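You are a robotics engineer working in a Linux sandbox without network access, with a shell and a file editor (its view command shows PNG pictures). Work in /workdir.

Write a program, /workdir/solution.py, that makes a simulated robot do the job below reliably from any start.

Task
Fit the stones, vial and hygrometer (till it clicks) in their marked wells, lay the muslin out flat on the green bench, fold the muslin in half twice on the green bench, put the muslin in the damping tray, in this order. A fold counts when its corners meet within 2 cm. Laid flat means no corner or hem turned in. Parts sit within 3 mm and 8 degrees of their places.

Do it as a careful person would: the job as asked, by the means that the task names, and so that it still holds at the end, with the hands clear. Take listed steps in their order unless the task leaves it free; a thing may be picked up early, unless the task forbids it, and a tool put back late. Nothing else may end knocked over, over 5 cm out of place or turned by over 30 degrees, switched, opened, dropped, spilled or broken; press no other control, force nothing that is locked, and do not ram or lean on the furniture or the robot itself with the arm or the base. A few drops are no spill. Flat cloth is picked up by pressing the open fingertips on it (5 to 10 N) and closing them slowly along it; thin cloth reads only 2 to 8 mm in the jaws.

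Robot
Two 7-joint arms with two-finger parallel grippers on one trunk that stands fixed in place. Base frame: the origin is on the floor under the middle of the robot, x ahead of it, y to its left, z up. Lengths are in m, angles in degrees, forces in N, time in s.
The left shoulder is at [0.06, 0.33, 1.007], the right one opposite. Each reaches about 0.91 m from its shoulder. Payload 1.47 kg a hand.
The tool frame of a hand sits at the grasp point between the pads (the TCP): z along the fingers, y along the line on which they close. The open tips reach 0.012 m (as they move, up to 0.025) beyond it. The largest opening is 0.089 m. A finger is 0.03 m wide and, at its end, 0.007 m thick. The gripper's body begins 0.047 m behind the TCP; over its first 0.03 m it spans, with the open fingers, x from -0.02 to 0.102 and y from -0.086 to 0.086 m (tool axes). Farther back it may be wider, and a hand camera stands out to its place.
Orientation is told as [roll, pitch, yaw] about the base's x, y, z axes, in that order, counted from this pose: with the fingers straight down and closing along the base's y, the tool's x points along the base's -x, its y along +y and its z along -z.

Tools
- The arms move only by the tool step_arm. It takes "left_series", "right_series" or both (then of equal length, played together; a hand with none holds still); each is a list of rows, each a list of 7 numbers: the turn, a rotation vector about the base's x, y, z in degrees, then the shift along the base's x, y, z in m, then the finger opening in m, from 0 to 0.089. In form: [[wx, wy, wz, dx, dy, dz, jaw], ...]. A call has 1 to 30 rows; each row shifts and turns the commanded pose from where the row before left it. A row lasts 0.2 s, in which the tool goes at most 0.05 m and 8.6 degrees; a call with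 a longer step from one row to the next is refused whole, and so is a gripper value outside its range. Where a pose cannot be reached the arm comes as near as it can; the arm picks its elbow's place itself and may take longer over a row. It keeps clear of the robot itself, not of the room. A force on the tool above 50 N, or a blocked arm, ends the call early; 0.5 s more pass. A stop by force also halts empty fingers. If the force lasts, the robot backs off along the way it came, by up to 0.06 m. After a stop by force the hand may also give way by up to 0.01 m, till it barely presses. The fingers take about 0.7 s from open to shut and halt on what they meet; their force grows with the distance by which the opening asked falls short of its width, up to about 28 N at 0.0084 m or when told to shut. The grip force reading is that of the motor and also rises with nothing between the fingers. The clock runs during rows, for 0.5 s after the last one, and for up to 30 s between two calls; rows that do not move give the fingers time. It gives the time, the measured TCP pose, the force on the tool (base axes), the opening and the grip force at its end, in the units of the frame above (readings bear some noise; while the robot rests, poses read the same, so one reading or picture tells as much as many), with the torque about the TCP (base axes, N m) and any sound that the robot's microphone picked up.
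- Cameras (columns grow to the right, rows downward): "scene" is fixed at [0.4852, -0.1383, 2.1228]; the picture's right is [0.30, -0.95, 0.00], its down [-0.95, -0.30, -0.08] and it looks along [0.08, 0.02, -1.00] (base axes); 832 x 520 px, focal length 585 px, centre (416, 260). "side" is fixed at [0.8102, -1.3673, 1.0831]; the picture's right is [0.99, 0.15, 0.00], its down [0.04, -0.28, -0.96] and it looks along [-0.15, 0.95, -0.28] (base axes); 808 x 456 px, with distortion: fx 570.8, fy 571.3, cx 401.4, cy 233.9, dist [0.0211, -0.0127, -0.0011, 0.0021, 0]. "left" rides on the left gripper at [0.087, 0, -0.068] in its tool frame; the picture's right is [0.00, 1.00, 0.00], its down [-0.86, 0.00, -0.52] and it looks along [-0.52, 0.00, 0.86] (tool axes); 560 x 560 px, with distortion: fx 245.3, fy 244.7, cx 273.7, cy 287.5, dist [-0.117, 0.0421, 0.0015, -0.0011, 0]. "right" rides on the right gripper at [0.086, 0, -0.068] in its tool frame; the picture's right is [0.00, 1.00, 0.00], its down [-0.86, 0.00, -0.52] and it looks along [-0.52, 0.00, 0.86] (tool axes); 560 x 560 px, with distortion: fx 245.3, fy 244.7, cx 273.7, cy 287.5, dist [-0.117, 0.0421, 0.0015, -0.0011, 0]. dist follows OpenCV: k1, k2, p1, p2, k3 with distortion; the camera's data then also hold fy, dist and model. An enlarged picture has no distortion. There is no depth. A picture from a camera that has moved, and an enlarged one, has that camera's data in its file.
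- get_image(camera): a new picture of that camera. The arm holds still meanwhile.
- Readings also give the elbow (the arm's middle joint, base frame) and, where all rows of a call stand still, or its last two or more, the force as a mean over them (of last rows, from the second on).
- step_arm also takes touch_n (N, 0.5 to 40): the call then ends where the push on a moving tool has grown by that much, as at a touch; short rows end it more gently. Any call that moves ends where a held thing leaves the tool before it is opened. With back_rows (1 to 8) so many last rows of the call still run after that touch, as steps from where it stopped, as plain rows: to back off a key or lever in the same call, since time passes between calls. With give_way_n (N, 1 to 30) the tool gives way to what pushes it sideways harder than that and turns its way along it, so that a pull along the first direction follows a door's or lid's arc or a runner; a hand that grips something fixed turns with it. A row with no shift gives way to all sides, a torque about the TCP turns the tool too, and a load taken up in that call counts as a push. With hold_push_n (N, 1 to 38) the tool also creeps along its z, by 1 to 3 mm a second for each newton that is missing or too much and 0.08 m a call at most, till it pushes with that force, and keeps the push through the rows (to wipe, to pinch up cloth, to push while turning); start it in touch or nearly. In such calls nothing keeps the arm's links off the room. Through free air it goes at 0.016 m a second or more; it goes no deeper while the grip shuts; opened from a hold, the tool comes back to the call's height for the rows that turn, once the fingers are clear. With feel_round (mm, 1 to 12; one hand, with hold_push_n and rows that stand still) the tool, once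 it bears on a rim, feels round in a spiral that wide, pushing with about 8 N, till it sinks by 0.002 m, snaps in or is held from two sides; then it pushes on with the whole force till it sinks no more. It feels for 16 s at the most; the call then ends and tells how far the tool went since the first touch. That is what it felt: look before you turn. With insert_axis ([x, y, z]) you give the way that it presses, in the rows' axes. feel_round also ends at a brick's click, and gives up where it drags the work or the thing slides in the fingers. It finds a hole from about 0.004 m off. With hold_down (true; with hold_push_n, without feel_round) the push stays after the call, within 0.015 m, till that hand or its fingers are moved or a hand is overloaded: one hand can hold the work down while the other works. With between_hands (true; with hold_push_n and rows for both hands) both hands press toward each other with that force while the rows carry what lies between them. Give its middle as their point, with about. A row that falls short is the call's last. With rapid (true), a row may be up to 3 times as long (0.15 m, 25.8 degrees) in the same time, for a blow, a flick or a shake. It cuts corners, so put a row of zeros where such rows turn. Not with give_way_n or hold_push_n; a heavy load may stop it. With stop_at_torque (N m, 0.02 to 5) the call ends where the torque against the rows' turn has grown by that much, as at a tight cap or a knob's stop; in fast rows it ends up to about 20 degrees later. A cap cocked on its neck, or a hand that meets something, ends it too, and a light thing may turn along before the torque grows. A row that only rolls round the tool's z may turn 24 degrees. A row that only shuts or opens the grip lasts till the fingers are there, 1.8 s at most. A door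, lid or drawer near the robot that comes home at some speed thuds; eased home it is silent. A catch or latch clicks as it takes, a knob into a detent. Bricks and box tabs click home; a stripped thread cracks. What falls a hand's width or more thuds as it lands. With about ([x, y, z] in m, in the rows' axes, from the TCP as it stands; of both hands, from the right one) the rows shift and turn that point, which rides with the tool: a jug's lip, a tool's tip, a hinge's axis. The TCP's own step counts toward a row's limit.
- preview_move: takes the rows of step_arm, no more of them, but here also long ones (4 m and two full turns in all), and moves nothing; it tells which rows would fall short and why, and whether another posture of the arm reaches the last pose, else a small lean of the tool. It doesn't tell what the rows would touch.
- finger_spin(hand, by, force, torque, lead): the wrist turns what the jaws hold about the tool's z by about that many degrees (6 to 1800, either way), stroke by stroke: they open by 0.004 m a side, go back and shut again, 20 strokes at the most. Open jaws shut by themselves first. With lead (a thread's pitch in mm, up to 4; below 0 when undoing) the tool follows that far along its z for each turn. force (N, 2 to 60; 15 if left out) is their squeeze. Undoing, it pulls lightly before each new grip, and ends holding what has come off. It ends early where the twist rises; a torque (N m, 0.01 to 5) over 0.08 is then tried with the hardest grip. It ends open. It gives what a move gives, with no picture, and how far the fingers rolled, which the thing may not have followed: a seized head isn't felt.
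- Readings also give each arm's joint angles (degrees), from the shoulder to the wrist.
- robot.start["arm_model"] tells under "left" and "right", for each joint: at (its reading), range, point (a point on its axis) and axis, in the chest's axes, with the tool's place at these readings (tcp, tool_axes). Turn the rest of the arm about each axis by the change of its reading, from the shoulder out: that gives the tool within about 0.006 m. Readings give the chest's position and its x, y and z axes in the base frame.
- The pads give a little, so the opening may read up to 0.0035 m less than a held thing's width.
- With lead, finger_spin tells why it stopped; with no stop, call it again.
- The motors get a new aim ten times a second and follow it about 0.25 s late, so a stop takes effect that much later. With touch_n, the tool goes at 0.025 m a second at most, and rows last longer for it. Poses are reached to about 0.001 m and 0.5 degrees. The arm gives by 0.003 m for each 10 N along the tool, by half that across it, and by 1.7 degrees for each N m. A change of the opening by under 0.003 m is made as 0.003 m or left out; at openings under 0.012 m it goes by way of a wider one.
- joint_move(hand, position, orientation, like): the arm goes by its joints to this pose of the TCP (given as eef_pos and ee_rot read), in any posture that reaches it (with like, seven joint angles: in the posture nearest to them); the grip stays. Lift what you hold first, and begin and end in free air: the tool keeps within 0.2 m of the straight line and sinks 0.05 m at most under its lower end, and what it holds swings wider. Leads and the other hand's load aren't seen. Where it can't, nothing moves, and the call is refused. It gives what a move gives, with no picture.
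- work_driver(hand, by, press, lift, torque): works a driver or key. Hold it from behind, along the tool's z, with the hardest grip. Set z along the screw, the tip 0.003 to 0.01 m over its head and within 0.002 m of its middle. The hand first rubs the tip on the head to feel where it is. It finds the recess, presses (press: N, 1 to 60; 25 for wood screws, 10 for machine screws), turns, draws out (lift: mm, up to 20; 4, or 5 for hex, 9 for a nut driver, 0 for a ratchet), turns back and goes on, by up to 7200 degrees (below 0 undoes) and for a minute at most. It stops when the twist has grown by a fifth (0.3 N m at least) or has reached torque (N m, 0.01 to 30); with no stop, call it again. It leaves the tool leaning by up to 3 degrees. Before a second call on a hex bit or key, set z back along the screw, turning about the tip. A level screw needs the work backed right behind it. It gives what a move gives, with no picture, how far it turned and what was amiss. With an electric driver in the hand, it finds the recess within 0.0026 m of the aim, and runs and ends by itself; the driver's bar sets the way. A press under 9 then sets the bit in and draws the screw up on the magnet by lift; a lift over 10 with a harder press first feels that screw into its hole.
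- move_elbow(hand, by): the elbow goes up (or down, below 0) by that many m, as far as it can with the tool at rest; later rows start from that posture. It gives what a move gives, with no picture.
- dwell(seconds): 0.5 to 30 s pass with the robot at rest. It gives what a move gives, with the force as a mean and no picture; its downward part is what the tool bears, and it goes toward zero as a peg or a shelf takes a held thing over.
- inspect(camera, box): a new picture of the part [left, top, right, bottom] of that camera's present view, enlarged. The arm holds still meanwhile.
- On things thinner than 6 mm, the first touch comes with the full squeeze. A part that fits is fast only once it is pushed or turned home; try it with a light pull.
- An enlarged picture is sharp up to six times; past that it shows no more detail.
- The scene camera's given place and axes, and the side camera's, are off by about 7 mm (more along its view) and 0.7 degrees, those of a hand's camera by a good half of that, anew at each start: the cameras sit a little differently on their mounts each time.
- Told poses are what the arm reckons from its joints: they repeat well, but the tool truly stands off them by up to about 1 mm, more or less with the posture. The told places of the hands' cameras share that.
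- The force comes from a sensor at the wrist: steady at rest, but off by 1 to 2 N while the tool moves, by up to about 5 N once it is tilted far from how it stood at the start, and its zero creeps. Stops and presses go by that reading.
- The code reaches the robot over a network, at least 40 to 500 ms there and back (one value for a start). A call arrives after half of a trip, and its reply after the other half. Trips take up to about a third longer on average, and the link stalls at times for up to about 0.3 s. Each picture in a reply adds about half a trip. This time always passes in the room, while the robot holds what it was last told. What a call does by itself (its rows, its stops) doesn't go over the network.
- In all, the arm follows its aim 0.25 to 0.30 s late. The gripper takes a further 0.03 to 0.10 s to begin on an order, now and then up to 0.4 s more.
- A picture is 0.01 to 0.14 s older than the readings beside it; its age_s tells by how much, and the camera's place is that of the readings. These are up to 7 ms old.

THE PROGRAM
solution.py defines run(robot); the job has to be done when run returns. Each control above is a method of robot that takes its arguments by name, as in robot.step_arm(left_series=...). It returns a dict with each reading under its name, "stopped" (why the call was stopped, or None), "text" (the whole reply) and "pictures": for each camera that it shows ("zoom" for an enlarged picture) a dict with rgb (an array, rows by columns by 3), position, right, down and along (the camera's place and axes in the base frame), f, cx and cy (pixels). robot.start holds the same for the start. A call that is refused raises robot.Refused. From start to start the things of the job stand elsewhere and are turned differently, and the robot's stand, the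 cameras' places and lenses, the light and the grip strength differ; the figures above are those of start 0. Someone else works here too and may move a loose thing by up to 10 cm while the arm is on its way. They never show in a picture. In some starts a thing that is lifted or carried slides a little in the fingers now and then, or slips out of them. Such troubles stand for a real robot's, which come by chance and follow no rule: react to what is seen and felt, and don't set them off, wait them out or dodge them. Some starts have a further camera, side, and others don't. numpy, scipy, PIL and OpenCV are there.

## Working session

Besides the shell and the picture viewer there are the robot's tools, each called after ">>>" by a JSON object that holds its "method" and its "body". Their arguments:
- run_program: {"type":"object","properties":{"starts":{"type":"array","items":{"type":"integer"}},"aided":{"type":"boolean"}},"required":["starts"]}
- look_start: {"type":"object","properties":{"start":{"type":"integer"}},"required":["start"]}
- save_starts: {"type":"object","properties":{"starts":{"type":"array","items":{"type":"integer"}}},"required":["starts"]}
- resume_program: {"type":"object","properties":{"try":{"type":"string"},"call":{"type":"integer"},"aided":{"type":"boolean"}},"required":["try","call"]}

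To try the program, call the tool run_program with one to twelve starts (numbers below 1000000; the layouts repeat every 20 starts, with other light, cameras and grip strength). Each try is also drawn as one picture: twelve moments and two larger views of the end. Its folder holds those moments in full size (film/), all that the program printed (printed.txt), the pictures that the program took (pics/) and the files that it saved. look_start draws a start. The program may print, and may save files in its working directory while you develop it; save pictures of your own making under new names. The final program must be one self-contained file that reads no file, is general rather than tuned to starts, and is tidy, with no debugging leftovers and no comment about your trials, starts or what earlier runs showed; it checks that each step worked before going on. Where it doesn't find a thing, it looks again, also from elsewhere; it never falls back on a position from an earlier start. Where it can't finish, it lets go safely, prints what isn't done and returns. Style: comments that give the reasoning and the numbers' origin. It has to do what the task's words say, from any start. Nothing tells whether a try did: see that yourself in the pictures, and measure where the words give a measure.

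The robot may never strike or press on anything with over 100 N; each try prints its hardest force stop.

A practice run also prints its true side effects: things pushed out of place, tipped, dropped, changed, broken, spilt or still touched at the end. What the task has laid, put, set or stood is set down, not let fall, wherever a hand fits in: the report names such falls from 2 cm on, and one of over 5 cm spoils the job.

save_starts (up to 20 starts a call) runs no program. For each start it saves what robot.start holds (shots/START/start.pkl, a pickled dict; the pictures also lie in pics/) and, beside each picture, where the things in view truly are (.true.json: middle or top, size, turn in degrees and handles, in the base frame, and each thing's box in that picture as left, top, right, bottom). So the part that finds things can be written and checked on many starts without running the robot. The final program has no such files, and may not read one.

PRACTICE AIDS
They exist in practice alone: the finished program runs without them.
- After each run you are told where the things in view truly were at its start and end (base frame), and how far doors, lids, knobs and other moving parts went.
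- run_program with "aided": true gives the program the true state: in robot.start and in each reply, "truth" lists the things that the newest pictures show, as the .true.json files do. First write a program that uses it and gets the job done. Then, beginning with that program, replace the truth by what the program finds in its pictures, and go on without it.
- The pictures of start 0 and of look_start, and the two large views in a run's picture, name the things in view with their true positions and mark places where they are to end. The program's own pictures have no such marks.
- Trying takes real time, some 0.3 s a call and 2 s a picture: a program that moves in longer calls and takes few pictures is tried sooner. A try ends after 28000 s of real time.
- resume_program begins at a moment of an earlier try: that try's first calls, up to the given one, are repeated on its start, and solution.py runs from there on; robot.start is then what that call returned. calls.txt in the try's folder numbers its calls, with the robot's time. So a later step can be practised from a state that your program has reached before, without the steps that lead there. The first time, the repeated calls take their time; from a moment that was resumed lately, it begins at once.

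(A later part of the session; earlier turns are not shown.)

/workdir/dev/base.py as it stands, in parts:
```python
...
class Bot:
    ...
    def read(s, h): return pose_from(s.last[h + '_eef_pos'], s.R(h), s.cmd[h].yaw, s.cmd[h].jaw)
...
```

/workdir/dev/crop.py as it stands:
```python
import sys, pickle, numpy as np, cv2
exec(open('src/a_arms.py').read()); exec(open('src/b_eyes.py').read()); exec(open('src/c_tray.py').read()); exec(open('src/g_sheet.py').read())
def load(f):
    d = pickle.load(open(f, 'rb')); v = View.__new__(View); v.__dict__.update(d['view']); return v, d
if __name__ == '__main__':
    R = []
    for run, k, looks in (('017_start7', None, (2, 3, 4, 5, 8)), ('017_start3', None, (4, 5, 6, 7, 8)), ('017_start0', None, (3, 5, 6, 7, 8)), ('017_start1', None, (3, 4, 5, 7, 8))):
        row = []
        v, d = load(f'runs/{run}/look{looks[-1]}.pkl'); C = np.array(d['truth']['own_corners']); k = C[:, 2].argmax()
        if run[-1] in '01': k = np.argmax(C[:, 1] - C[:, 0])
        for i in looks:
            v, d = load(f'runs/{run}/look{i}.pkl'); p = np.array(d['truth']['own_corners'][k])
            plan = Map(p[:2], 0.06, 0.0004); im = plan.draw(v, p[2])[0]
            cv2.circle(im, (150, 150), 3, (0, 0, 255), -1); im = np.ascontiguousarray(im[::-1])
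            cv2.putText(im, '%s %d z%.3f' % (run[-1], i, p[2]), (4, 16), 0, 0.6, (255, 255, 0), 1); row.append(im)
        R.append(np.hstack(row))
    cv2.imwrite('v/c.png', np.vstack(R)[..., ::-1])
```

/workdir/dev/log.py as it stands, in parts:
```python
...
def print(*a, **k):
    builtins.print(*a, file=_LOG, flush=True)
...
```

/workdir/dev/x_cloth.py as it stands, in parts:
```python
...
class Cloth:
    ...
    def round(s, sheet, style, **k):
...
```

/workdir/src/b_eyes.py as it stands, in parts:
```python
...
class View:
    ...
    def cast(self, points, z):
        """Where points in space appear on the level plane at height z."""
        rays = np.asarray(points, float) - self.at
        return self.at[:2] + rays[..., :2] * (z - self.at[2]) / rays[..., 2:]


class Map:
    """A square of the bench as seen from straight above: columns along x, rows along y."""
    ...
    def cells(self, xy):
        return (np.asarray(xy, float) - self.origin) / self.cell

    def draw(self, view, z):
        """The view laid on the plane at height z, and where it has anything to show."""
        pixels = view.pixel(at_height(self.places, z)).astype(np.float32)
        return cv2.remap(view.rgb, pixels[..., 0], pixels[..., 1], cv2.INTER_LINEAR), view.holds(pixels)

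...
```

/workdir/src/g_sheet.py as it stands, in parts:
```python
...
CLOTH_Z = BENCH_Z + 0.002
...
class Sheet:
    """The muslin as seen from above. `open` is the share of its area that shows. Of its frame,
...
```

```bash
cd /workdir && for s in 318 319 320 321 322 323; do echo "=== $s"; grep -E "^LOOK|excess|inside|LOST|STOP|Stopped" runs/036_start$s/log.txt | cut -c1-170; done
```

```text
=== 318
LOOK 1  t356 a0.18 0.17 size [109, 101, 163, 254] gaps [8, 0, 18, 36] dent 30 true [83, 86, 112, 144, 175, 250]
LOOK 2 one t391 a0.40 0.38 size [192, 223, 461, 177] gaps [13, 56, 75, 4] dent 34 true [47, 103, 139, 213, 257, 340]
LOOK 3 rough> t432 a0.49 0.48 size [158, 310, 349, 131] gaps [0, 0, 1, 58] dent 85 true [130, 217, 234, 271, 330, 403]
LOOK 4 rough< t476 a0.76 0.74 size [310, 256, 380, 267] gaps [21, 20, 0, 2] dent 18 true [197, 269, 275, 340, 344, 407]
LOOK 5 quart> t528 a0.97 0.95 size [329, 328, 357, 340] gaps [19, 10, 10, 4] dent 10 true [303, 317, 327, 333, 425, 478]
LOOK 6 ironnr t548 a0.99 0.97 size [330, 330, 351, 348] gaps [2, 5, 9, 3] dent 3 true [320, 326, 333, 352, 464, 477]
LOOK 7 ironfl t568 a0.99 0.96 size [329, 330, 349, 349] gaps [2, 6, 11, 4] dent 4 true [322, 326, 327, 352, 461, 477]
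LOOK 8 hem< t611 a0.95 0.92 size [326, 321, 333, 358] gaps [0, 10, 12, 10] dent 6 true [298, 313, 326, 335, 433, 466]
LOOK 9 ironfl t632 a0.98 0.97 size [328, 332, 339, 358] gaps [0, 7, 11, 12] dent 4 true [315, 319, 331, 337, 446, 474]
LOOK 10 ironnl t652 a0.97 0.95 size [327, 322, 342, 355] gaps [0, 9, 7, 6] dent 3 true [315, 322, 332, 338, 452, 471]
LOOK 11 ironfr t672 a0.97 0.96 size [328, 325, 342, 351] gaps [0, 1, 7, 6] dent 3 true [315, 323, 336, 343, 459, 472]
LOOK 12 hem> t719 a0.99 0.99 size [329, 326, 352, 354] gaps [1, 6, 10, 4] dent 3 true [316, 336, 337, 345, 463, 479]
LOOK 13 ironfl t739 a0.99 0.98 size [328, 327, 352, 351] gaps [1, 5, 12, 5] dent 4 true [318, 331, 336, 345, 461, 479]
LOOK 14 hem< t783 a1.01 0.99 size [330, 336, 355, 351] gaps [2, 4, 10, 2] dent 2 true [325, 331, 335, 357, 469, 485]
LOOK 15 ironfl t803 a1.00 0.98 size [329, 332, 350, 356] gaps [2, 4, 13, 3] dent 3 true [323, 330, 331, 355, 463, 483]
LOOK 16 flip> t844 a0.75 0.73 size [251, 250, 357, 343] gaps [4, 6, 0, 10] dent 3 true [159, 175, 313, 346, 365, 372]
LOOK 17 hem< t888 a1.01 0.99 size [335, 336, 355, 353] gaps [3, 6, 3, 33] dent 7 true [320, 321, 333, 356, 453, 486]
LOOK 18 ironnl t908 a1.00 0.99 size [336, 335, 353, 352] gaps [3, 5, 3, 29] dent 3 true [315, 321, 333, 354, 448, 486]
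LOOK 19 ironnl t928 a1.01 1.0 size [335, 331, 351, 357] gaps [3, 6, 3, 4] dent 2 true [326, 333, 341, 356, 474, 485]
LOOK 20 fold1 t973 a0.52 0.51 size [171, 169, 360, 355] gaps [1, 5, 0, 2] dent 1 true [1, 13, 349, 349, 353, 353]
   excess [[6.0, 7.0], [4.0, 2.0]]
LOOK 21 fold2 t1042 a0.27 0.27 size [171, 178, 180, 191] gaps [2, 1, 20, 2] dent 3 true [6, 8, 11, 31, 39, 41]
   excess [[5.0, 4.0], [13.0, 14.0]]
LOOK 22 tray t1092 a0.27 0.28 size [190, 162, 176, 189] gaps [10, 4, 25, 8] dent 4 true [5, 11, 12, 31, 40, 42]
   inside -0.005
LOOK 23  t1094 a0.27 0.28 size [190, 162, 177, 189] gaps [11, 4, 25, 8] dent 5 true [5, 11, 12, 31, 40, 42]
LOOK 24 one t1128 a0.32 0.32 size [140, 218, 151, 375] gaps [44, 0, 0, 78] dent 45 true [59, 65, 138, 175, 201, 232]
LOOK 25 rough> t1174 a0.43 0.41 size [170, 146, 337, 312] gaps [1, 7, 14, 20] dent 13 true [66, 94, 244, 246, 270, 292]
LOOK 26 rough< t1219 a0.71 0.69 size [368, 247, 274, 342] gaps [37, 16, 54, 2] dent 43 true [115, 253, 281, 323, 324, 404]
LOOK 27 quart> t1265 a0.94 0.92 size [314, 339, 333, 350] gaps [25, 13, 3, 9] dent 9 true [302, 303, 328, 335, 416, 477]
LOOK 28 ironnr t1286 a0.91 0.9 size [302, 335, 318, 359] gaps [20, 8, 7, 6] dent 15 true [258, 295, 325, 343, 391, 464]
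LOOK 29 flip< t1331 a0.77 0.74 size [278, 274, 319, 335] gaps [6, 15, 6, 6] dent 8 true [188, 210, 262, 322, 347, 357]
LOOK 30 hem> t1378 a0.98 0.96 size [326, 334, 351, 344] gaps [7, 10, 0, 9] dent 4 true [323, 327, 336, 345, 462, 480]
LOOK 31 ironfr t1397 a0.98 0.96 size [332, 329, 348, 348] gaps [7, 5, 1, 9] dent 4 true [324, 326, 341, 346, 467, 479]
Stopped: the muslin would not lie flat. Not done: lay the muslin out flat; fold it twice; put it in the tray.
=== 319
LOOK 1  t192 a0.16 0.16 size [92, 129, 199, 130] gaps [15, 39, 13, 3] dent 48 true [83, 95, 125, 135, 145, 217]
LOOK 2 one t219 a0.20 0.18 size [135, 175, 231, 164] gaps [40, 17, 67, 11] dent 25 true [46, 66, 90, 101, 102, 115]
LOOK 3 one t248 a0.45 0.43 size [220, 265, 161, 492] gaps [74, 22, 12, 92] dent 49 true [31, 118, 141, 210, 235, 336]
LOOK 4 rough> t285 a0.34 0.32 size [177, 316, 552, 122] gaps [0, 0, 156, 7] dent 45 true [75, 154, 227, 239, 266, 385]
LOOK 5 rough< t328 a0.45 0.43 size [167, 290, 314, 244] gaps [0, 20, 77, 0] dent 46 true [60, 82, 110, 268, 314, 320]
LOOK 6 rough> t363 a0.96 0.94 size [335, 317, 338, 359] gaps [11, 6, 4, 14] dent 8 true [305, 316, 325, 347, 449, 464]
LOOK 7 ironnl t379 a0.97 0.94 size [335, 322, 339, 355] gaps [13, 6, 6, 9] dent 7 true [310, 316, 322, 350, 451, 466]
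LOOK 8 ironnr t394 a0.95 0.93 size [329, 325, 331, 349] gaps [0, 5, 6, 8] dent 6 true [315, 321, 324, 343, 460, 462]
LOOK 9 ironnl t410 a0.96 0.94 size [331, 325, 332, 352] gaps [0, 5, 6, 9] dent 6 true [315, 320, 326, 344, 460, 463]
LOOK 10 flip< t442 a0.75 0.72 size [278, 253, 322, 336] gaps [15, 5, 3, 1] dent 5 true [169, 206, 272, 333, 345, 363]
LOOK 11 hem> t479 a1.00 0.98 size [334, 334, 348, 354] gaps [3, 3, 0, 3] dent 3 true [328, 330, 348, 353, 477, 485]
LOOK 12 fold1 t518 a0.51 0.49 size [177, 178, 339, 336] gaps [1, 2, 1, 0] dent 1 true [4, 9, 330, 331, 332, 333]
   excess [[1.0, 8.0], [1.0, 5.0]]
LOOK 13 fold2 t588 a0.26 0.26 size [172, 171, 179, 182] gaps [1, 3, 3, 2] dent 1 true [5, 8, 9, 14, 15, 17]
   excess [[6.0, 2.0], [6.0, 6.0]]
LOOK 14 tray t625 a0.25 0.26 size [162, 173, 170, 183] gaps [4, 4, 10, 9] dent 2 true [2, 7, 7, 9, 12, 14]
   inside -0.009
LOOK 15  t626 a0.25 0.26 size [162, 173, 170, 183] gaps [4, 4, 10, 10] dent 3 true [2, 7, 7, 9, 12, 14]
LOOK 16 one t657 a0.26 0.24 size [167, 166, 205, 193] gaps [18, 4, 34, 12] dent 16 true [16, 35, 44, 50, 77, 91]
LOOK 17 one t686 a0.42 0.4 size [184, 274, 467, 137] gaps [0, 10, 97, 11] dent 52 true [37, 200, 219, 222, 249, 310]
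LOOK 18 rough> t728 a0.43 0.4 size [151, 302, 336, 150] gaps [65, 2, 2, 4] dent 52 true [47, 162, 189, 199, 241, 257]
LOOK 19 rough> t767 a0.39 0.38 size [128, 309, 325, 152] gaps [75, 0, 4, 3] dent 46 true [47, 151, 190, 197, 230, 233]
LOOK 20 rough> t809 a0.38 0.36 size [246, 199, 197, 295] gaps [8, 26, 0, 45] dent 21 true [54, 100, 135, 155, 196, 209]
LOOK 21 one t842 a0.49 0.48 size [187, 225, 184, 454] gaps [38, 30, 1, 19] dent 56 true [160, 207, 225, 305, 314, 447]
LOOK 22 rough> t877 a0.76 0.72 size [266, 242, 338, 358] gaps [23, 0, 5, 14] dent 13 true [216, 247, 277, 305, 326, 439]
LOOK 23 hem< t913 a0.98 0.96 size [337, 326, 351, 348] gaps [9, 1, 29, 0] dent 8 true [302, 306, 318, 336, 411, 478]
LOOK 24 ironfl t930 a0.99 0.96 size [337, 325, 351, 347] gaps [9, 1, 7, 1] dent 8 true [318, 318, 332, 337, 443, 478]
LOOK 25 ironnr t946 a1.00 0.97 size [334, 329, 351, 352] gaps [6, 0, 8, 0] dent 6 true [320, 320, 334, 338, 450, 478]
LOOK 26 fold1 t993 a0.51 0.5 size [168, 167, 355, 360] gaps [0, 2, 10, 0] dent 2 true [27, 35, 314, 333, 338, 358]
   excess [[3.0, 2.0], [1.0, 7.0]]
LOOK 27 fold2 t1055 a0.27 0.26 size [166, 177, 181, 182] gaps [1, 3, 7, 1] dent 4 true [14, 18, 24, 36, 46, 54]
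   excess [[1.0, 5.0], [12.0, 6.0]]
LOOK 28 tray t1094 a0.25 0.26 size [158, 179, 169, 185] gaps [5, 4, 10, 7] dent 1 true [13, 19, 21, 23, 23, 23]
   inside -0.008
LOOK 29  t1095 a0.25 0.26 size [159, 179, 170, 186] gaps [5, 4, 11, 8] dent 1 true [13, 19, 21, 23, 23, 23]
LOOK 30 one t1126 a0.20 0.19 size [129, 149, 169, 181] gaps [13, 19, 21, 29] dent 12 true [10, 50, 51, 95, 113, 113]
LOOK 31 one t1157 a0.53 0.51 size [202, 281, 281, 230] gaps [12, 22, 45, 31] dent 34 true [117, 190, 205, 223, 226, 284]
LOOK 32 rough< t1196 a0.53 0.51 size [211, 239, 172, 501] gaps [4, 0, 0, 42] dent 45 true [97, 229, 264, 318, 323, 470]
LOOK 33 rough> t1238 a0.83 0.8 size [287, 323, 391, 293] gaps [43, 16, 20, 16] dent 28 true [246, 258, 276, 279, 331, 472]
LOOK 34 hem< t1274 a0.88 0.85 size [330, 309, 355, 290] gaps [14, 8, 11, 7] dent 16 true [277, 299, 303, 332, 387, 466]
Stopped: the muslin would not lie flat. Not done: lay the muslin out flat; fold it twice; put it in the tray.
=== 320
LOOK 1  t201 a0.21 0.21 size [112, 136, 154, 239] gaps [15, 4, 0, 40] dent 30 true [78, 94, 101, 164, 169, 246]
LOOK 2 one t226 a0.37 0.36 size [229, 131, 382, 190] gaps [15, 47, 23, 3] dent 36 true [51, 117, 218, 247, 270, 292]
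LOOK 3 rough> t260 a0.57 0.54 size [252, 246, 432, 224] gaps [5, 8, 76, 4] dent 33 true [17, 187, 286, 295, 301, 317]
LOOK 4 hem< t298 a1.00 0.97 size [334, 333, 358, 347] gaps [6, 20, 6, 0] dent 17 true [322, 322, 331, 351, 457, 480]
LOOK 5 flip> t327 a0.75 0.72 size [254, 258, 358, 338] gaps [14, 2, 12, 10] dent 6 true [169, 172, 295, 344, 352, 370]
LOOK 6 hem< t363 a1.03 0.99 size [342, 335, 361, 352] gaps [3, 6, 1, 5] dent 2 true [332, 334, 349, 355, 484, 486]
LOOK 7 fold1 t408 a0.53 0.51 size [173, 169, 359, 358] gaps [1, 6, 4, 0] dent 2 true [1, 4, 353, 353, 357, 357]
   excess [[7.0, 6.0], [4.0, 5.0]]
LOOK 8 fold2 t467 a0.27 0.26 size [170, 176, 182, 183] gaps [1, 5, 4, 3] dent 1 true [4, 4, 5, 12, 13, 15]
   excess [[5.0, 6.0], [10.0, 6.0]]
LOOK 9 tray t507 a0.24 0.25 size [165, 159, 170, 174] gaps [5, 1, 3, 4] dent 1 true [2, 3, 5, 6, 7, 8]
   inside 0.023
   excess [[-0.0, -6.0], [-7.0, -2.0]]
=== 321
LOOK 1  t214 a0.16 0.16 size [88, 131, 182, 128] gaps [8, 41, 16, 0] dent 41 true [97, 100, 111, 115, 132, 184]
LOOK 2 one t244 a0.21 0.2 size [175, 135, 156, 184] gaps [29, 5, 30, 10] dent 16 true [22, 64, 75, 85, 102, 105]
LOOK 3 one t276 a0.37 0.37 size [176, 228, 204, 535] gaps [35, 10, 15, 94] dent 36 true [40, 204, 224, 254, 256, 447]
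LOOK 4 rough> t316 a0.67 0.65 size [270, 295, 338, 238] gaps [35, 2, 0, 21] dent 28 true [229, 253, 273, 306, 332, 412]
LOOK 5 rough< t349 a0.77 0.75 size [310, 270, 284, 346] gaps [8, 20, 3, 4] dent 11 true [196, 250, 297, 324, 354, 385]
LOOK 6 hem> t387 a0.92 0.9 size [274, 353, 351, 343] gaps [6, 19, 4, 17] dent 17 true [255, 319, 321, 330, 428, 434]
LOOK 7 flip< t422 a0.64 0.63 size [243, 265, 309, 291] gaps [0, 8, 25, 7] dent 5 true [151, 161, 249, 266, 289, 312]
LOOK 8 rough< t457 a0.48 0.47 size [246, 211, 139, 488] gaps [57, 0, 0, 0] dent 47 true [25, 232, 249, 281, 303, 439]
LOOK 9 rough> t501 a0.36 0.36 size [168, 181, 392, 173] gaps [13, 0, 2, 28] dent 27 true [34, 139, 146, 205, 236, 323]
LOOK 10 rough< t539 a0.37 0.36 size [158, 229, 385, 153] gaps [0, 0, 17, 78] dent 35 true [42, 66, 107, 252, 298, 325]
LOOK 11 one t571 a0.31 0.3 size [218, 179, 299, 221] gaps [76, 16, 58, 6] dent 30 true [51, 71, 77, 118, 121, 184]
LOOK 12 rough> t608 a0.43 0.43 size [241, 197, 392, 146] gaps [48, 7, 4, 39] dent 47 true [86, 116, 193, 207, 222, 289]
LOOK 13 rough< t646 a0.76 0.73 size [250, 300, 328, 331] gaps [19, 25, 12, 34] dent 29 true [218, 245, 259, 308, 322, 404]
LOOK 14 rough> t687 a0.55 0.53 size [239, 237, 177, 462] gaps [3, 44, 32, 10] dent 45 true [95, 181, 244, 254, 276, 351]
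LOOK 15 hem< t728 a0.93 0.9 size [290, 341, 344, 357] gaps [4, 16, 11, 31] dent 3 true [250, 288, 309, 316, 401, 423]
LOOK 16 flip> t761 a0.69 0.66 size [231, 234, 342, 353] gaps [15, 11, 4, 12] dent 5 true [168, 172, 267, 305, 334, 378]
LOOK 17 hem> t800 a0.63 0.62 size [217, 230, 330, 336] gaps [12, 15, 6, 10] dent 13 true [157, 169, 284, 306, 323, 378]
LOOK 18 rough> t844 a0.53 0.51 size [389, 118, 175, 365] gaps [0, 0, 2, 104] dent 80 true [105, 191, 243, 243, 312, 396]
   STOP 864.8 stopped in row 1 (right hand): the held thing left the tool; the commanded pose is now the measured one
LOOK 19  t878 a0.49 0.48 size [224, 221, 451, 165] gaps [2, 38, 26, 13] dent 48 true [110, 187, 213, 227, 290, 377]
LOOK 20 one t915 a0.35 0.34 size [145, 235, 450, 233] gaps [36, 29, 94, 5] dent 30 true [81, 146, 158, 218, 239, 372]
LOOK 21 rough< t957 a0.37 0.36 size [183, 151, 210, 419] gaps [65, 21, 0, 0] dent 30 true [66, 159, 185, 226, 287, 395]
LOOK 22 rough> t993 a0.33 0.32 size [169, 119, 336, 268] gaps [53, 5, 40, 0] dent 68 true [53, 110, 141, 215, 266, 345]
LOOK 23  t1000 a0.33 0.32 size [165, 121, 333, 273] gaps [50, 5, 41, 0] dent 69 true [53, 110, 141, 215, 266, 345]
LOOK 24 one t1036 a0.28 0.26 size [104, 145, 306, 204] gaps [2, 11, 40, 0] dent 80 true [28, 103, 121, 151, 178, 240]
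LOOK 25  t1046 a0.26 0.26 size [102, 165, 319, 167] gaps [1, 11, 56, 0] dent 78 true [28, 103, 121, 151, 178, 240]
LOOK 26 rough< t1085 a0.26 0.26 size [138, 108, 233, 334] gaps [45, 7, 31, 0] dent 57 true [100, 122, 132, 229, 274, 350]
   STOP 1105.1 stopped in row 1 (right hand): the held thing left the tool; the commanded pose is now the measured one
LOOK 27  t1120 a0.28 0.28 size [89, 110, 215, 279] gaps [15, 0, 7, 0] dent 69 true [106, 137, 141, 227, 277, 363]
LOOK 28 one t1154 a0.31 0.29 size [142, 137, 340, 216] gaps [20, 35, 18, 16] dent 23 true [35, 108, 137, 141, 239, 263]
Stopped: the muslin would not lie flat. Not done: lay the muslin out flat; fold it twice; put it in the tray.
=== 322
LOOK 1  t224 a0.24 0.23 size [187, 231, 233, 244] gaps [8, 73, 1, 86] dent 29 true [53, 61, 130, 180, 181, 231]
LOOK 2 one t254 a0.33 0.32 size [257, 124, 321, 160] gaps [0, 103, 5, 0] dent 70 true [23, 57, 77, 183, 239, 259]
LOOK 3 rough> t290 a0.70 0.67 size [226, 260, 371, 313] gaps [7, 0, 7, 18] dent 8 true [141, 165, 296, 337, 351, 375]
LOOK 4 hem< t330 a0.99 0.95 size [347, 308, 355, 356] gaps [3, 16, 6, 0] dent 10 true [275, 329, 344, 355, 436, 485]
LOOK 5 ironfr t344 a0.99 0.95 size [346, 309, 354, 356] gaps [2, 15, 6, 0] dent 9 true [275, 329, 344, 355, 436, 485]
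LOOK 6 flip> t378 a0.76 0.74 size [254, 257, 354, 345] gaps [4, 5, 8, 9] dent 4 true [175, 176, 307, 348, 354, 397]
LOOK 7 hem< t417 a1.02 1.0 size [335, 338, 354, 353] gaps [1, 5, 4, 2] dent 3 true [330, 332, 351, 355, 478, 490]
LOOK 8 fold1 t458 a0.52 0.52 size [168, 172, 356, 361] gaps [0, 6, 4, 2] dent 2 true [4, 5, 352, 355, 357, 360]
   excess [[2.0, 3.0], [6.0, 8.0]]
LOOK 9 fold2 t520 a0.27 0.27 size [167, 175, 180, 195] gaps [2, 4, 10, 6] dent 1 true [4, 15, 17, 19, 27, 29]
   excess [[2.0, 3.0], [10.0, 19.0]]
LOOK 10 tray t560 a0.25 0.27 size [158, 174, 167, 192] gaps [7, 6, 12, 6] dent 2 true [7, 12, 13, 19, 23, 30]
   inside 0.014
   excess [[-8.0, -9.0], [9.0, 15.0]]
=== 323
LOOK 1  t219 a0.16 0.15 size [81, 139, 244, 144] gaps [19, 47, 13, 4] dent 37 true [80, 85, 117, 159, 171, 232]
LOOK 2 one t251 a0.20 0.19 size [150, 140, 254, 118] gaps [6, 47, 26, 0] dent 21 true [31, 59, 74, 93, 98, 125]
LOOK 3 one t281 a0.34 0.33 size [173, 182, 176, 435] gaps [66, 5, 0, 58] dent 43 true [108, 131, 143, 208, 232, 315]
LOOK 4 rough> t319 a0.37 0.35 size [206, 184, 377, 90] gaps [0, 3, 0, 0] dent 51 true [120, 133, 238, 244, 271, 336]
LOOK 5 rough> t363 a0.44 0.43 size [310, 115, 162, 341] gaps [69, 1, 0, 0] dent 82 true [128, 151, 255, 272, 278, 356]
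LOOK 6 rough< t399 a0.64 0.62 size [288, 258, 164, 443] gaps [8, 0, 58, 43] dent 87 true [224, 245, 251, 299, 346, 437]
LOOK 7 quart> t438 a0.96 0.93 size [305, 347, 352, 346] gaps [16, 3, 1, 16] dent 18 true [299, 314, 327, 349, 428, 481]
LOOK 8 flip< t473 a0.75 0.72 size [251, 256, 335, 359] gaps [1, 18, 8, 3] dent 4 true [164, 171, 307, 343, 357, 374]
LOOK 9 hem> t510 a1.00 0.96 size [331, 332, 354, 350] gaps [2, 25, 0, 5] dent 4 true [304, 322, 328, 348, 434, 485]
LOOK 10 ironfr t526 a0.99 0.96 size [330, 332, 355, 346] gaps [3, 24, 0, 5] dent 5 true [307, 318, 328, 349, 433, 486]
LOOK 11 hem< t563 a1.00 0.96 size [328, 337, 355, 347] gaps [1, 21, 4, 5] dent 4 true [309, 324, 329, 355, 443, 486]
LOOK 12 ironfr t579 a1.00 0.96 size [331, 336, 357, 346] gaps [2, 18, 2, 5] dent 4 true [310, 322, 329, 355, 442, 486]
LOOK 13 ironfr t593 a1.01 0.97 size [336, 334, 349, 355] gaps [0, 18, 0, 5] dent 5 true [313, 320, 332, 352, 444, 487]
LOOK 14 flip> t625 a0.67 0.65 size [216, 237, 357, 339] gaps [4, 2, 7, 7] dent 4 true [135, 141, 291, 308, 325, 364]
LOOK 15 hem< t662 a0.91 0.87 size [301, 305, 353, 353] gaps [0, 10, 14, 0] dent 9 true [263, 293, 320, 349, 407, 461]
LOOK 16 flip> t694 a0.67 0.64 size [216, 232, 355, 342] gaps [8, 9, 1, 8] dent 6 true [131, 173, 312, 330, 356, 396]
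LOOK 17 hem< t731 a1.02 0.97 size [338, 337, 358, 348] gaps [3, 20, 5, 1] dent 3 true [312, 319, 327, 356, 445, 484]
LOOK 18 ironfr t746 a1.01 0.97 size [335, 337, 358, 347] gaps [4, 18, 6, 1] dent 4 true [309, 320, 327, 355, 442, 483]
LOOK 19 flip> t780 a0.66 0.63 size [215, 239, 352, 331] gaps [4, 3, 6, 12] dent 5 true [145, 147, 294, 303, 324, 376]
LOOK 20 hem< t817 a0.85 0.82 size [293, 311, 318, 330] gaps [3, 4, 4, 0] dent 12 true [273, 294, 300, 336, 411, 439]
LOOK 21 flip> t850 a0.66 0.63 size [213, 228, 355, 340] gaps [6, 6, 3, 6] dent 10 true [129, 155, 295, 324, 355, 379]
LOOK 22 hem< t887 a1.01 0.97 size [334, 339, 359, 346] gaps [3, 24, 6, 1] dent 7 true [310, 311, 329, 355, 438, 482]
LOOK 23 ironfr t903 a1.01 0.97 size [333, 336, 351, 353] gaps [0, 20, 4, 1] dent 5 true [311, 315, 328, 351, 442, 479]
LOOK 24 ironfr t918 a1.01 0.98 size [334, 335, 352, 354] gaps [0, 20, 3, 1] dent 4 true [310, 317, 328, 352, 444, 479]
LOOK 25 flip> t951 a0.66 0.64 size [214, 240, 353, 333] gaps [3, 0, 8, 11] dent 4 true [145, 146, 296, 308, 320, 370]
LOOK 26 hem< t989 a0.90 0.88 size [294, 310, 359, 344] gaps [15, 9, 3, 0] dent 5 true [279, 300, 311, 351, 409, 467]
LOOK 27 flip> t1022 a0.68 0.65 size [222, 234, 354, 345] gaps [7, 21, 9, 4] dent 14 true [166, 167, 308, 336, 354, 400]
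LOOK 28 hem< t1060 a1.00 0.96 size [338, 332, 357, 342] gaps [2, 21, 4, 1] dent 6 true [315, 322, 322, 354, 446, 482]
Stopped: the muslin would not lie flat. Not done: lay the muslin out flat; fold it twice; put it in the tray.
```

```bash
cd /workdir && cat dev/pairs.py dev/tucks.py dev/rows.py; ls dev; python - <<'E'
import pickle
d=pickle.load(open('runs/036_start312/look9.pkl','rb'))
print(d['truth'])
E
```

```text
import sys,glob,pickle,re,builtins
exec(open('dev/crop.py').read().split("if __name__")[0])
rows=[]
for run in sorted(glob.glob('runs/02[02]_start*')):
    n=1; seq=[]
    while True:
        try: v,d=load(f'{run}/look{n}.pkl')
        except FileNotFoundError: break
        n+=1
        if 'own_corners' not in d['truth']: continue
        s=Sheet(d['outline']); C=np.array(d['truth']['own_corners']); P=np.array([v.cast(p,CLOTH_Z) for p in C])[:,:2]
        if s.open>0.85: seq.append('F'); continue
        # exposed: a tip within 20 mm
        tips=np.array([c.p for c in s.corners]); D=length(P[:,None]-tips[None]); ex=D.min(1)<0.022
        ex2=D.min(1)<0.045
        out=''
        for k in range(4):
            if ex2[k] and ex2[k-1] and length(P[k]-P[k-1])>0.2:
                turn=abs(wrap(2*(heading(P[k]-P[k-1])-90))/2)
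                sc=[s.corners[D[j].argmin()].score for j in (k,k-1)]
                out+='(%s%d d%d s%.1f/%.1f)'%('A' if ex[k] and ex[k-1] else 'a',turn,100*length(P[k]-P[k-1]),*sc)
        seq.append('%s:%.2f%s'%(d['tag'][:1],s.open,out))
    t=' '.join(seq); t=re.sub(r'(F )+F','F+',t)
    print(run[5:].replace('_start',':'),t[:t.find('F')+1] if 'F' in t else t)
exec(open('dev/crop.py').read().split("if __name__")[0])
# tucks.py run:look:corner(nr,fr,fl,nl) ...
T=[]
for a in sys.argv[1:]:
    run,looks,c=a.split(':')
    for i in looks.split(','):
        v,d=load(f'runs/{run.replace("/","_start")}/look{i}.pkl'); s=Sheet(d['outline'])
        w=np.array([1 if c[0]=='f' else -1, 1 if c[1]=='l' else -1]); p=s.frame[np.argmax(s.frame@w)]
        plan=Map(p-0.03*w,0.06,0.0005); im=plan.draw(v,CLOTH_Z)[0]
        im=np.clip((im.astype(float)-40)*1.35,0,255).astype(np.uint8)
        C=np.array(d['truth'].get('own_corners',[[0,0,0]])); q=C[np.argmin(length(C[:,:2]-p))]
        cv2.circle(im,tuple(map(int,plan.cells(v.cast(q,CLOTH_Z)))),3,(0,0,255),-1); cv2.circle(im,tuple(map(int,plan.cells(p))),2,(255,0,0),-1)
        im=np.ascontiguousarray(im[::-1]); cv2.putText(im,'%s:%s %s z%.0f'%(run[4:],i,d['tag'],(q[2]-0.73)*1e3),(4,16),0,0.55,(255,255,0),1); T.append(im)
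T+=[T[0]*0]*(-len(T)%8)
cv2.imwrite('v/m.png',np.vstack([np.hstack(T[i:i+8]) for i in range(0,len(T),8)])[...,::-1])
import sys, cv2, numpy as np
# rows.py out size cols plans.png... : each run starts a new row
out, size, cols = sys.argv[1], int(sys.argv[2]), int(sys.argv[3]); R=[]
for f in sys.argv[4:]:
    f, _, sl = f.partition('@')
    im=cv2.imread(f)
    if im is None: continue
    T=[im[i:i+375,j:j+375] for i in range(0,im.shape[0],375) for j in range(0,1500,375)]
    T=[cv2.resize(t,(size,size),interpolation=cv2.INTER_AREA) for t in T if t.any()]
    for k, t in enumerate(T): cv2.putText(t, '%s:%d' % (f.split('start')[1].split('/')[0], k + 1), (3, size - 5), 0, 0.4, (255, 255, 255), 1)
    if sl: T = eval('T[%s]' % sl)
    R += [T[i:i+cols] for i in range(0, len(T), cols)]
cv2.imwrite(out,np.vstack([np.hstack(r+[r[0]*0]*(cols-len(r))) for r in R]))
base.py
callno.py
cam.py
cloth1.py
corn.py
crop.py
last.sh
log.py
mock.py
mont.py
pairs.py
parts.py
pinches.py
report.py
rows.py
run.py
run2.py
seq.py
source.py
stack.py
t1.py
t10.py
t11.py
t12.py
t13.py
t14.py
t15.py
t16.py
t17.py
t18.py
t2.py
t3.py
t4.py
t5.py
t6.py
t7.py
t8.py
t9.py
tucks.py
x1.py
x2.py
x3.py
x4.py
x5.py
x6.py
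x7.py
x_cloth.py
x_common.py
y1.py
y2.py
y3.py
y4.py
y_common.py
{'name': 'muslin', 'centre': [0.47, 0.105, 0.733], 'corners': [[0.563, 0.027, 0.731], [0.547, 0.195, 0.731], [0.37, 0.168, 0.731], [0.395, 0.007, 0.743]], 'top_z': 0.752, 'own_corners': [[0.547, 0.195, 0.731], [0.531, 0.2, 0.733], [0.537, 0.195, 0.731], [0.548, 0.187, 0.731]], 'lies_open': 0.26}
```

```bash
cd /workdir && cat dev/crop.py; cat > dev/pk.py <<'E'
exec(open('dev/crop.py').read().split("if __name__")[0])
# pk.py run/start:look,look ... : packets, enlarged, with true corners numbered
T=[]
for a in sys.argv[1:]:
    run,looks=a.split(':')
    for i in looks.split(','):
        v,d=load(f'runs/{run.replace("/","_start")}/look{i}.pkl'); s=Sheet(d['outline'])
        half=0.125 if s.open<0.35 else 0.2
        plan=Map(s.centre,half,half/240); z=CLOTH_Z+0.008*('tray' in d['tag']); im=plan.draw(v,z)[0]
        im=np.clip((im.astype(float)-60)*1.5,0,255).astype(np.uint8)
        C=np.array(d['truth'].get('own_corners',[[0,0,0]]))
        for k,q in enumerate(C): cv2.circle(im,tuple(map(int,plan.cells(v.cast(q,z)))),3,[(0,0,255),(255,0,0),(255,0,255),(0,0,0)][k],-1)
        im=np.ascontiguousarray(im[::-1]); cv2.putText(im,'%s:%s %s'%(run[4:],i,d['tag']),(4,16),0,0.55,(255,255,0),1); T.append(cv2.resize(im,(480,480)))
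        print(a,i,((C-[*C[:,:2].mean(0),0.73])*1e3).round().astype(int).tolist())
T+=[T[0]*0]*(-len(T)%4)
cv2.imwrite('v/m.png',np.vstack([np.hstack(T[i:i+4]) for i in range(0,len(T),4)])[...,::-1])
E
python dev/pk.py 036/312:9 036/313:13 036/314:10 036/315:6 036/316:16 036/318:21 036/319:13 036/320:8 036/322:9 036/315:33 036/319:27
```

```text
import sys, pickle, numpy as np, cv2
exec(open('src/a_arms.py').read()); exec(open('src/b_eyes.py').read()); exec(open('src/c_tray.py').read()); exec(open('src/g_sheet.py').read())
def load(f):
    d = pickle.load(open(f, 'rb')); v = View.__new__(View); v.__dict__.update(d['view']); return v, d
if __name__ == '__main__':
    R = []
    for run, k, looks in (('017_start7', None, (2, 3, 4, 5, 8)), ('017_start3', None, (4, 5, 6, 7, 8)), ('017_start0', None, (3, 5, 6, 7, 8)), ('017_start1', None, (3, 4, 5, 7, 8))):
        row = []
        v, d = load(f'runs/{run}/look{looks[-1]}.pkl'); C = np.array(d['truth']['own_corners']); k = C[:, 2].argmax()
        if run[-1] in '01': k = np.argmax(C[:, 1] - C[:, 0])
        for i in looks:
            v, d = load(f'runs/{run}/look{i}.pkl'); p = np.array(d['truth']['own_corners'][k])
            plan = Map(p[:2], 0.06, 0.0004); im = plan.draw(v, p[2])[0]
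            cv2.circle(im, (150, 150), 3, (0, 0, 255), -1); im = np.ascontiguousarray(im[::-1])
            cv2.putText(im, '%s %d z%.3f' % (run[-1], i, p[2]), (4, 16), 0, 0.6, (255, 255, 0), 1); row.append(im)
        R.append(np.hstack(row))
    cv2.imwrite('v/c.png', np.vstack(R)[..., ::-1])
036/312:9 9 [[6, 1, 1], [-10, 6, 3], [-4, 1, 1], [7, -7, 1]]
036/313:13 13 [[-6, 5, 10], [-2, -1, 1], [10, -7, 2], [-1, 2, 1]]
036/314:10 10 [[-10, 2, 1], [3, -3, 4], [2, 2, 4], [6, -2, 2]]
036/315:6 6 [[-10, 7, 1], [5, 0, 1], [8, -3, 1], [-3, -4, 1]]
036/316:16 16 [[10, 1, 1], [6, -2, 1], [-4, 2, 1], [-10, -2, 6]]
036/318:21 21 [[-24, 13, 1], [10, -9, 5], [11, -3, 7], [3, -1, 7]]
036/319:13 13 [[4, 1, 3], [5, -4, 5], [1, 0, 11], [-10, 2, 1]]
036/320:8 8 [[1, 2, 4], [5, 1, 3], [3, -2, 2], [-10, 0, 1]]
036/322:9 9 [[7, 2, 1], [-11, 6, 4], [-10, 4, 1], [12, -12, 1]]
036/315:33 33 [[5, 7, 3], [10, 7, 2], [10, 11, 1], [-27, -23, 0]]
036/319:27 27 [[13, 7, 4], [-32, -5, 1], [18, 7, 17], [3, -9, 6]]
```

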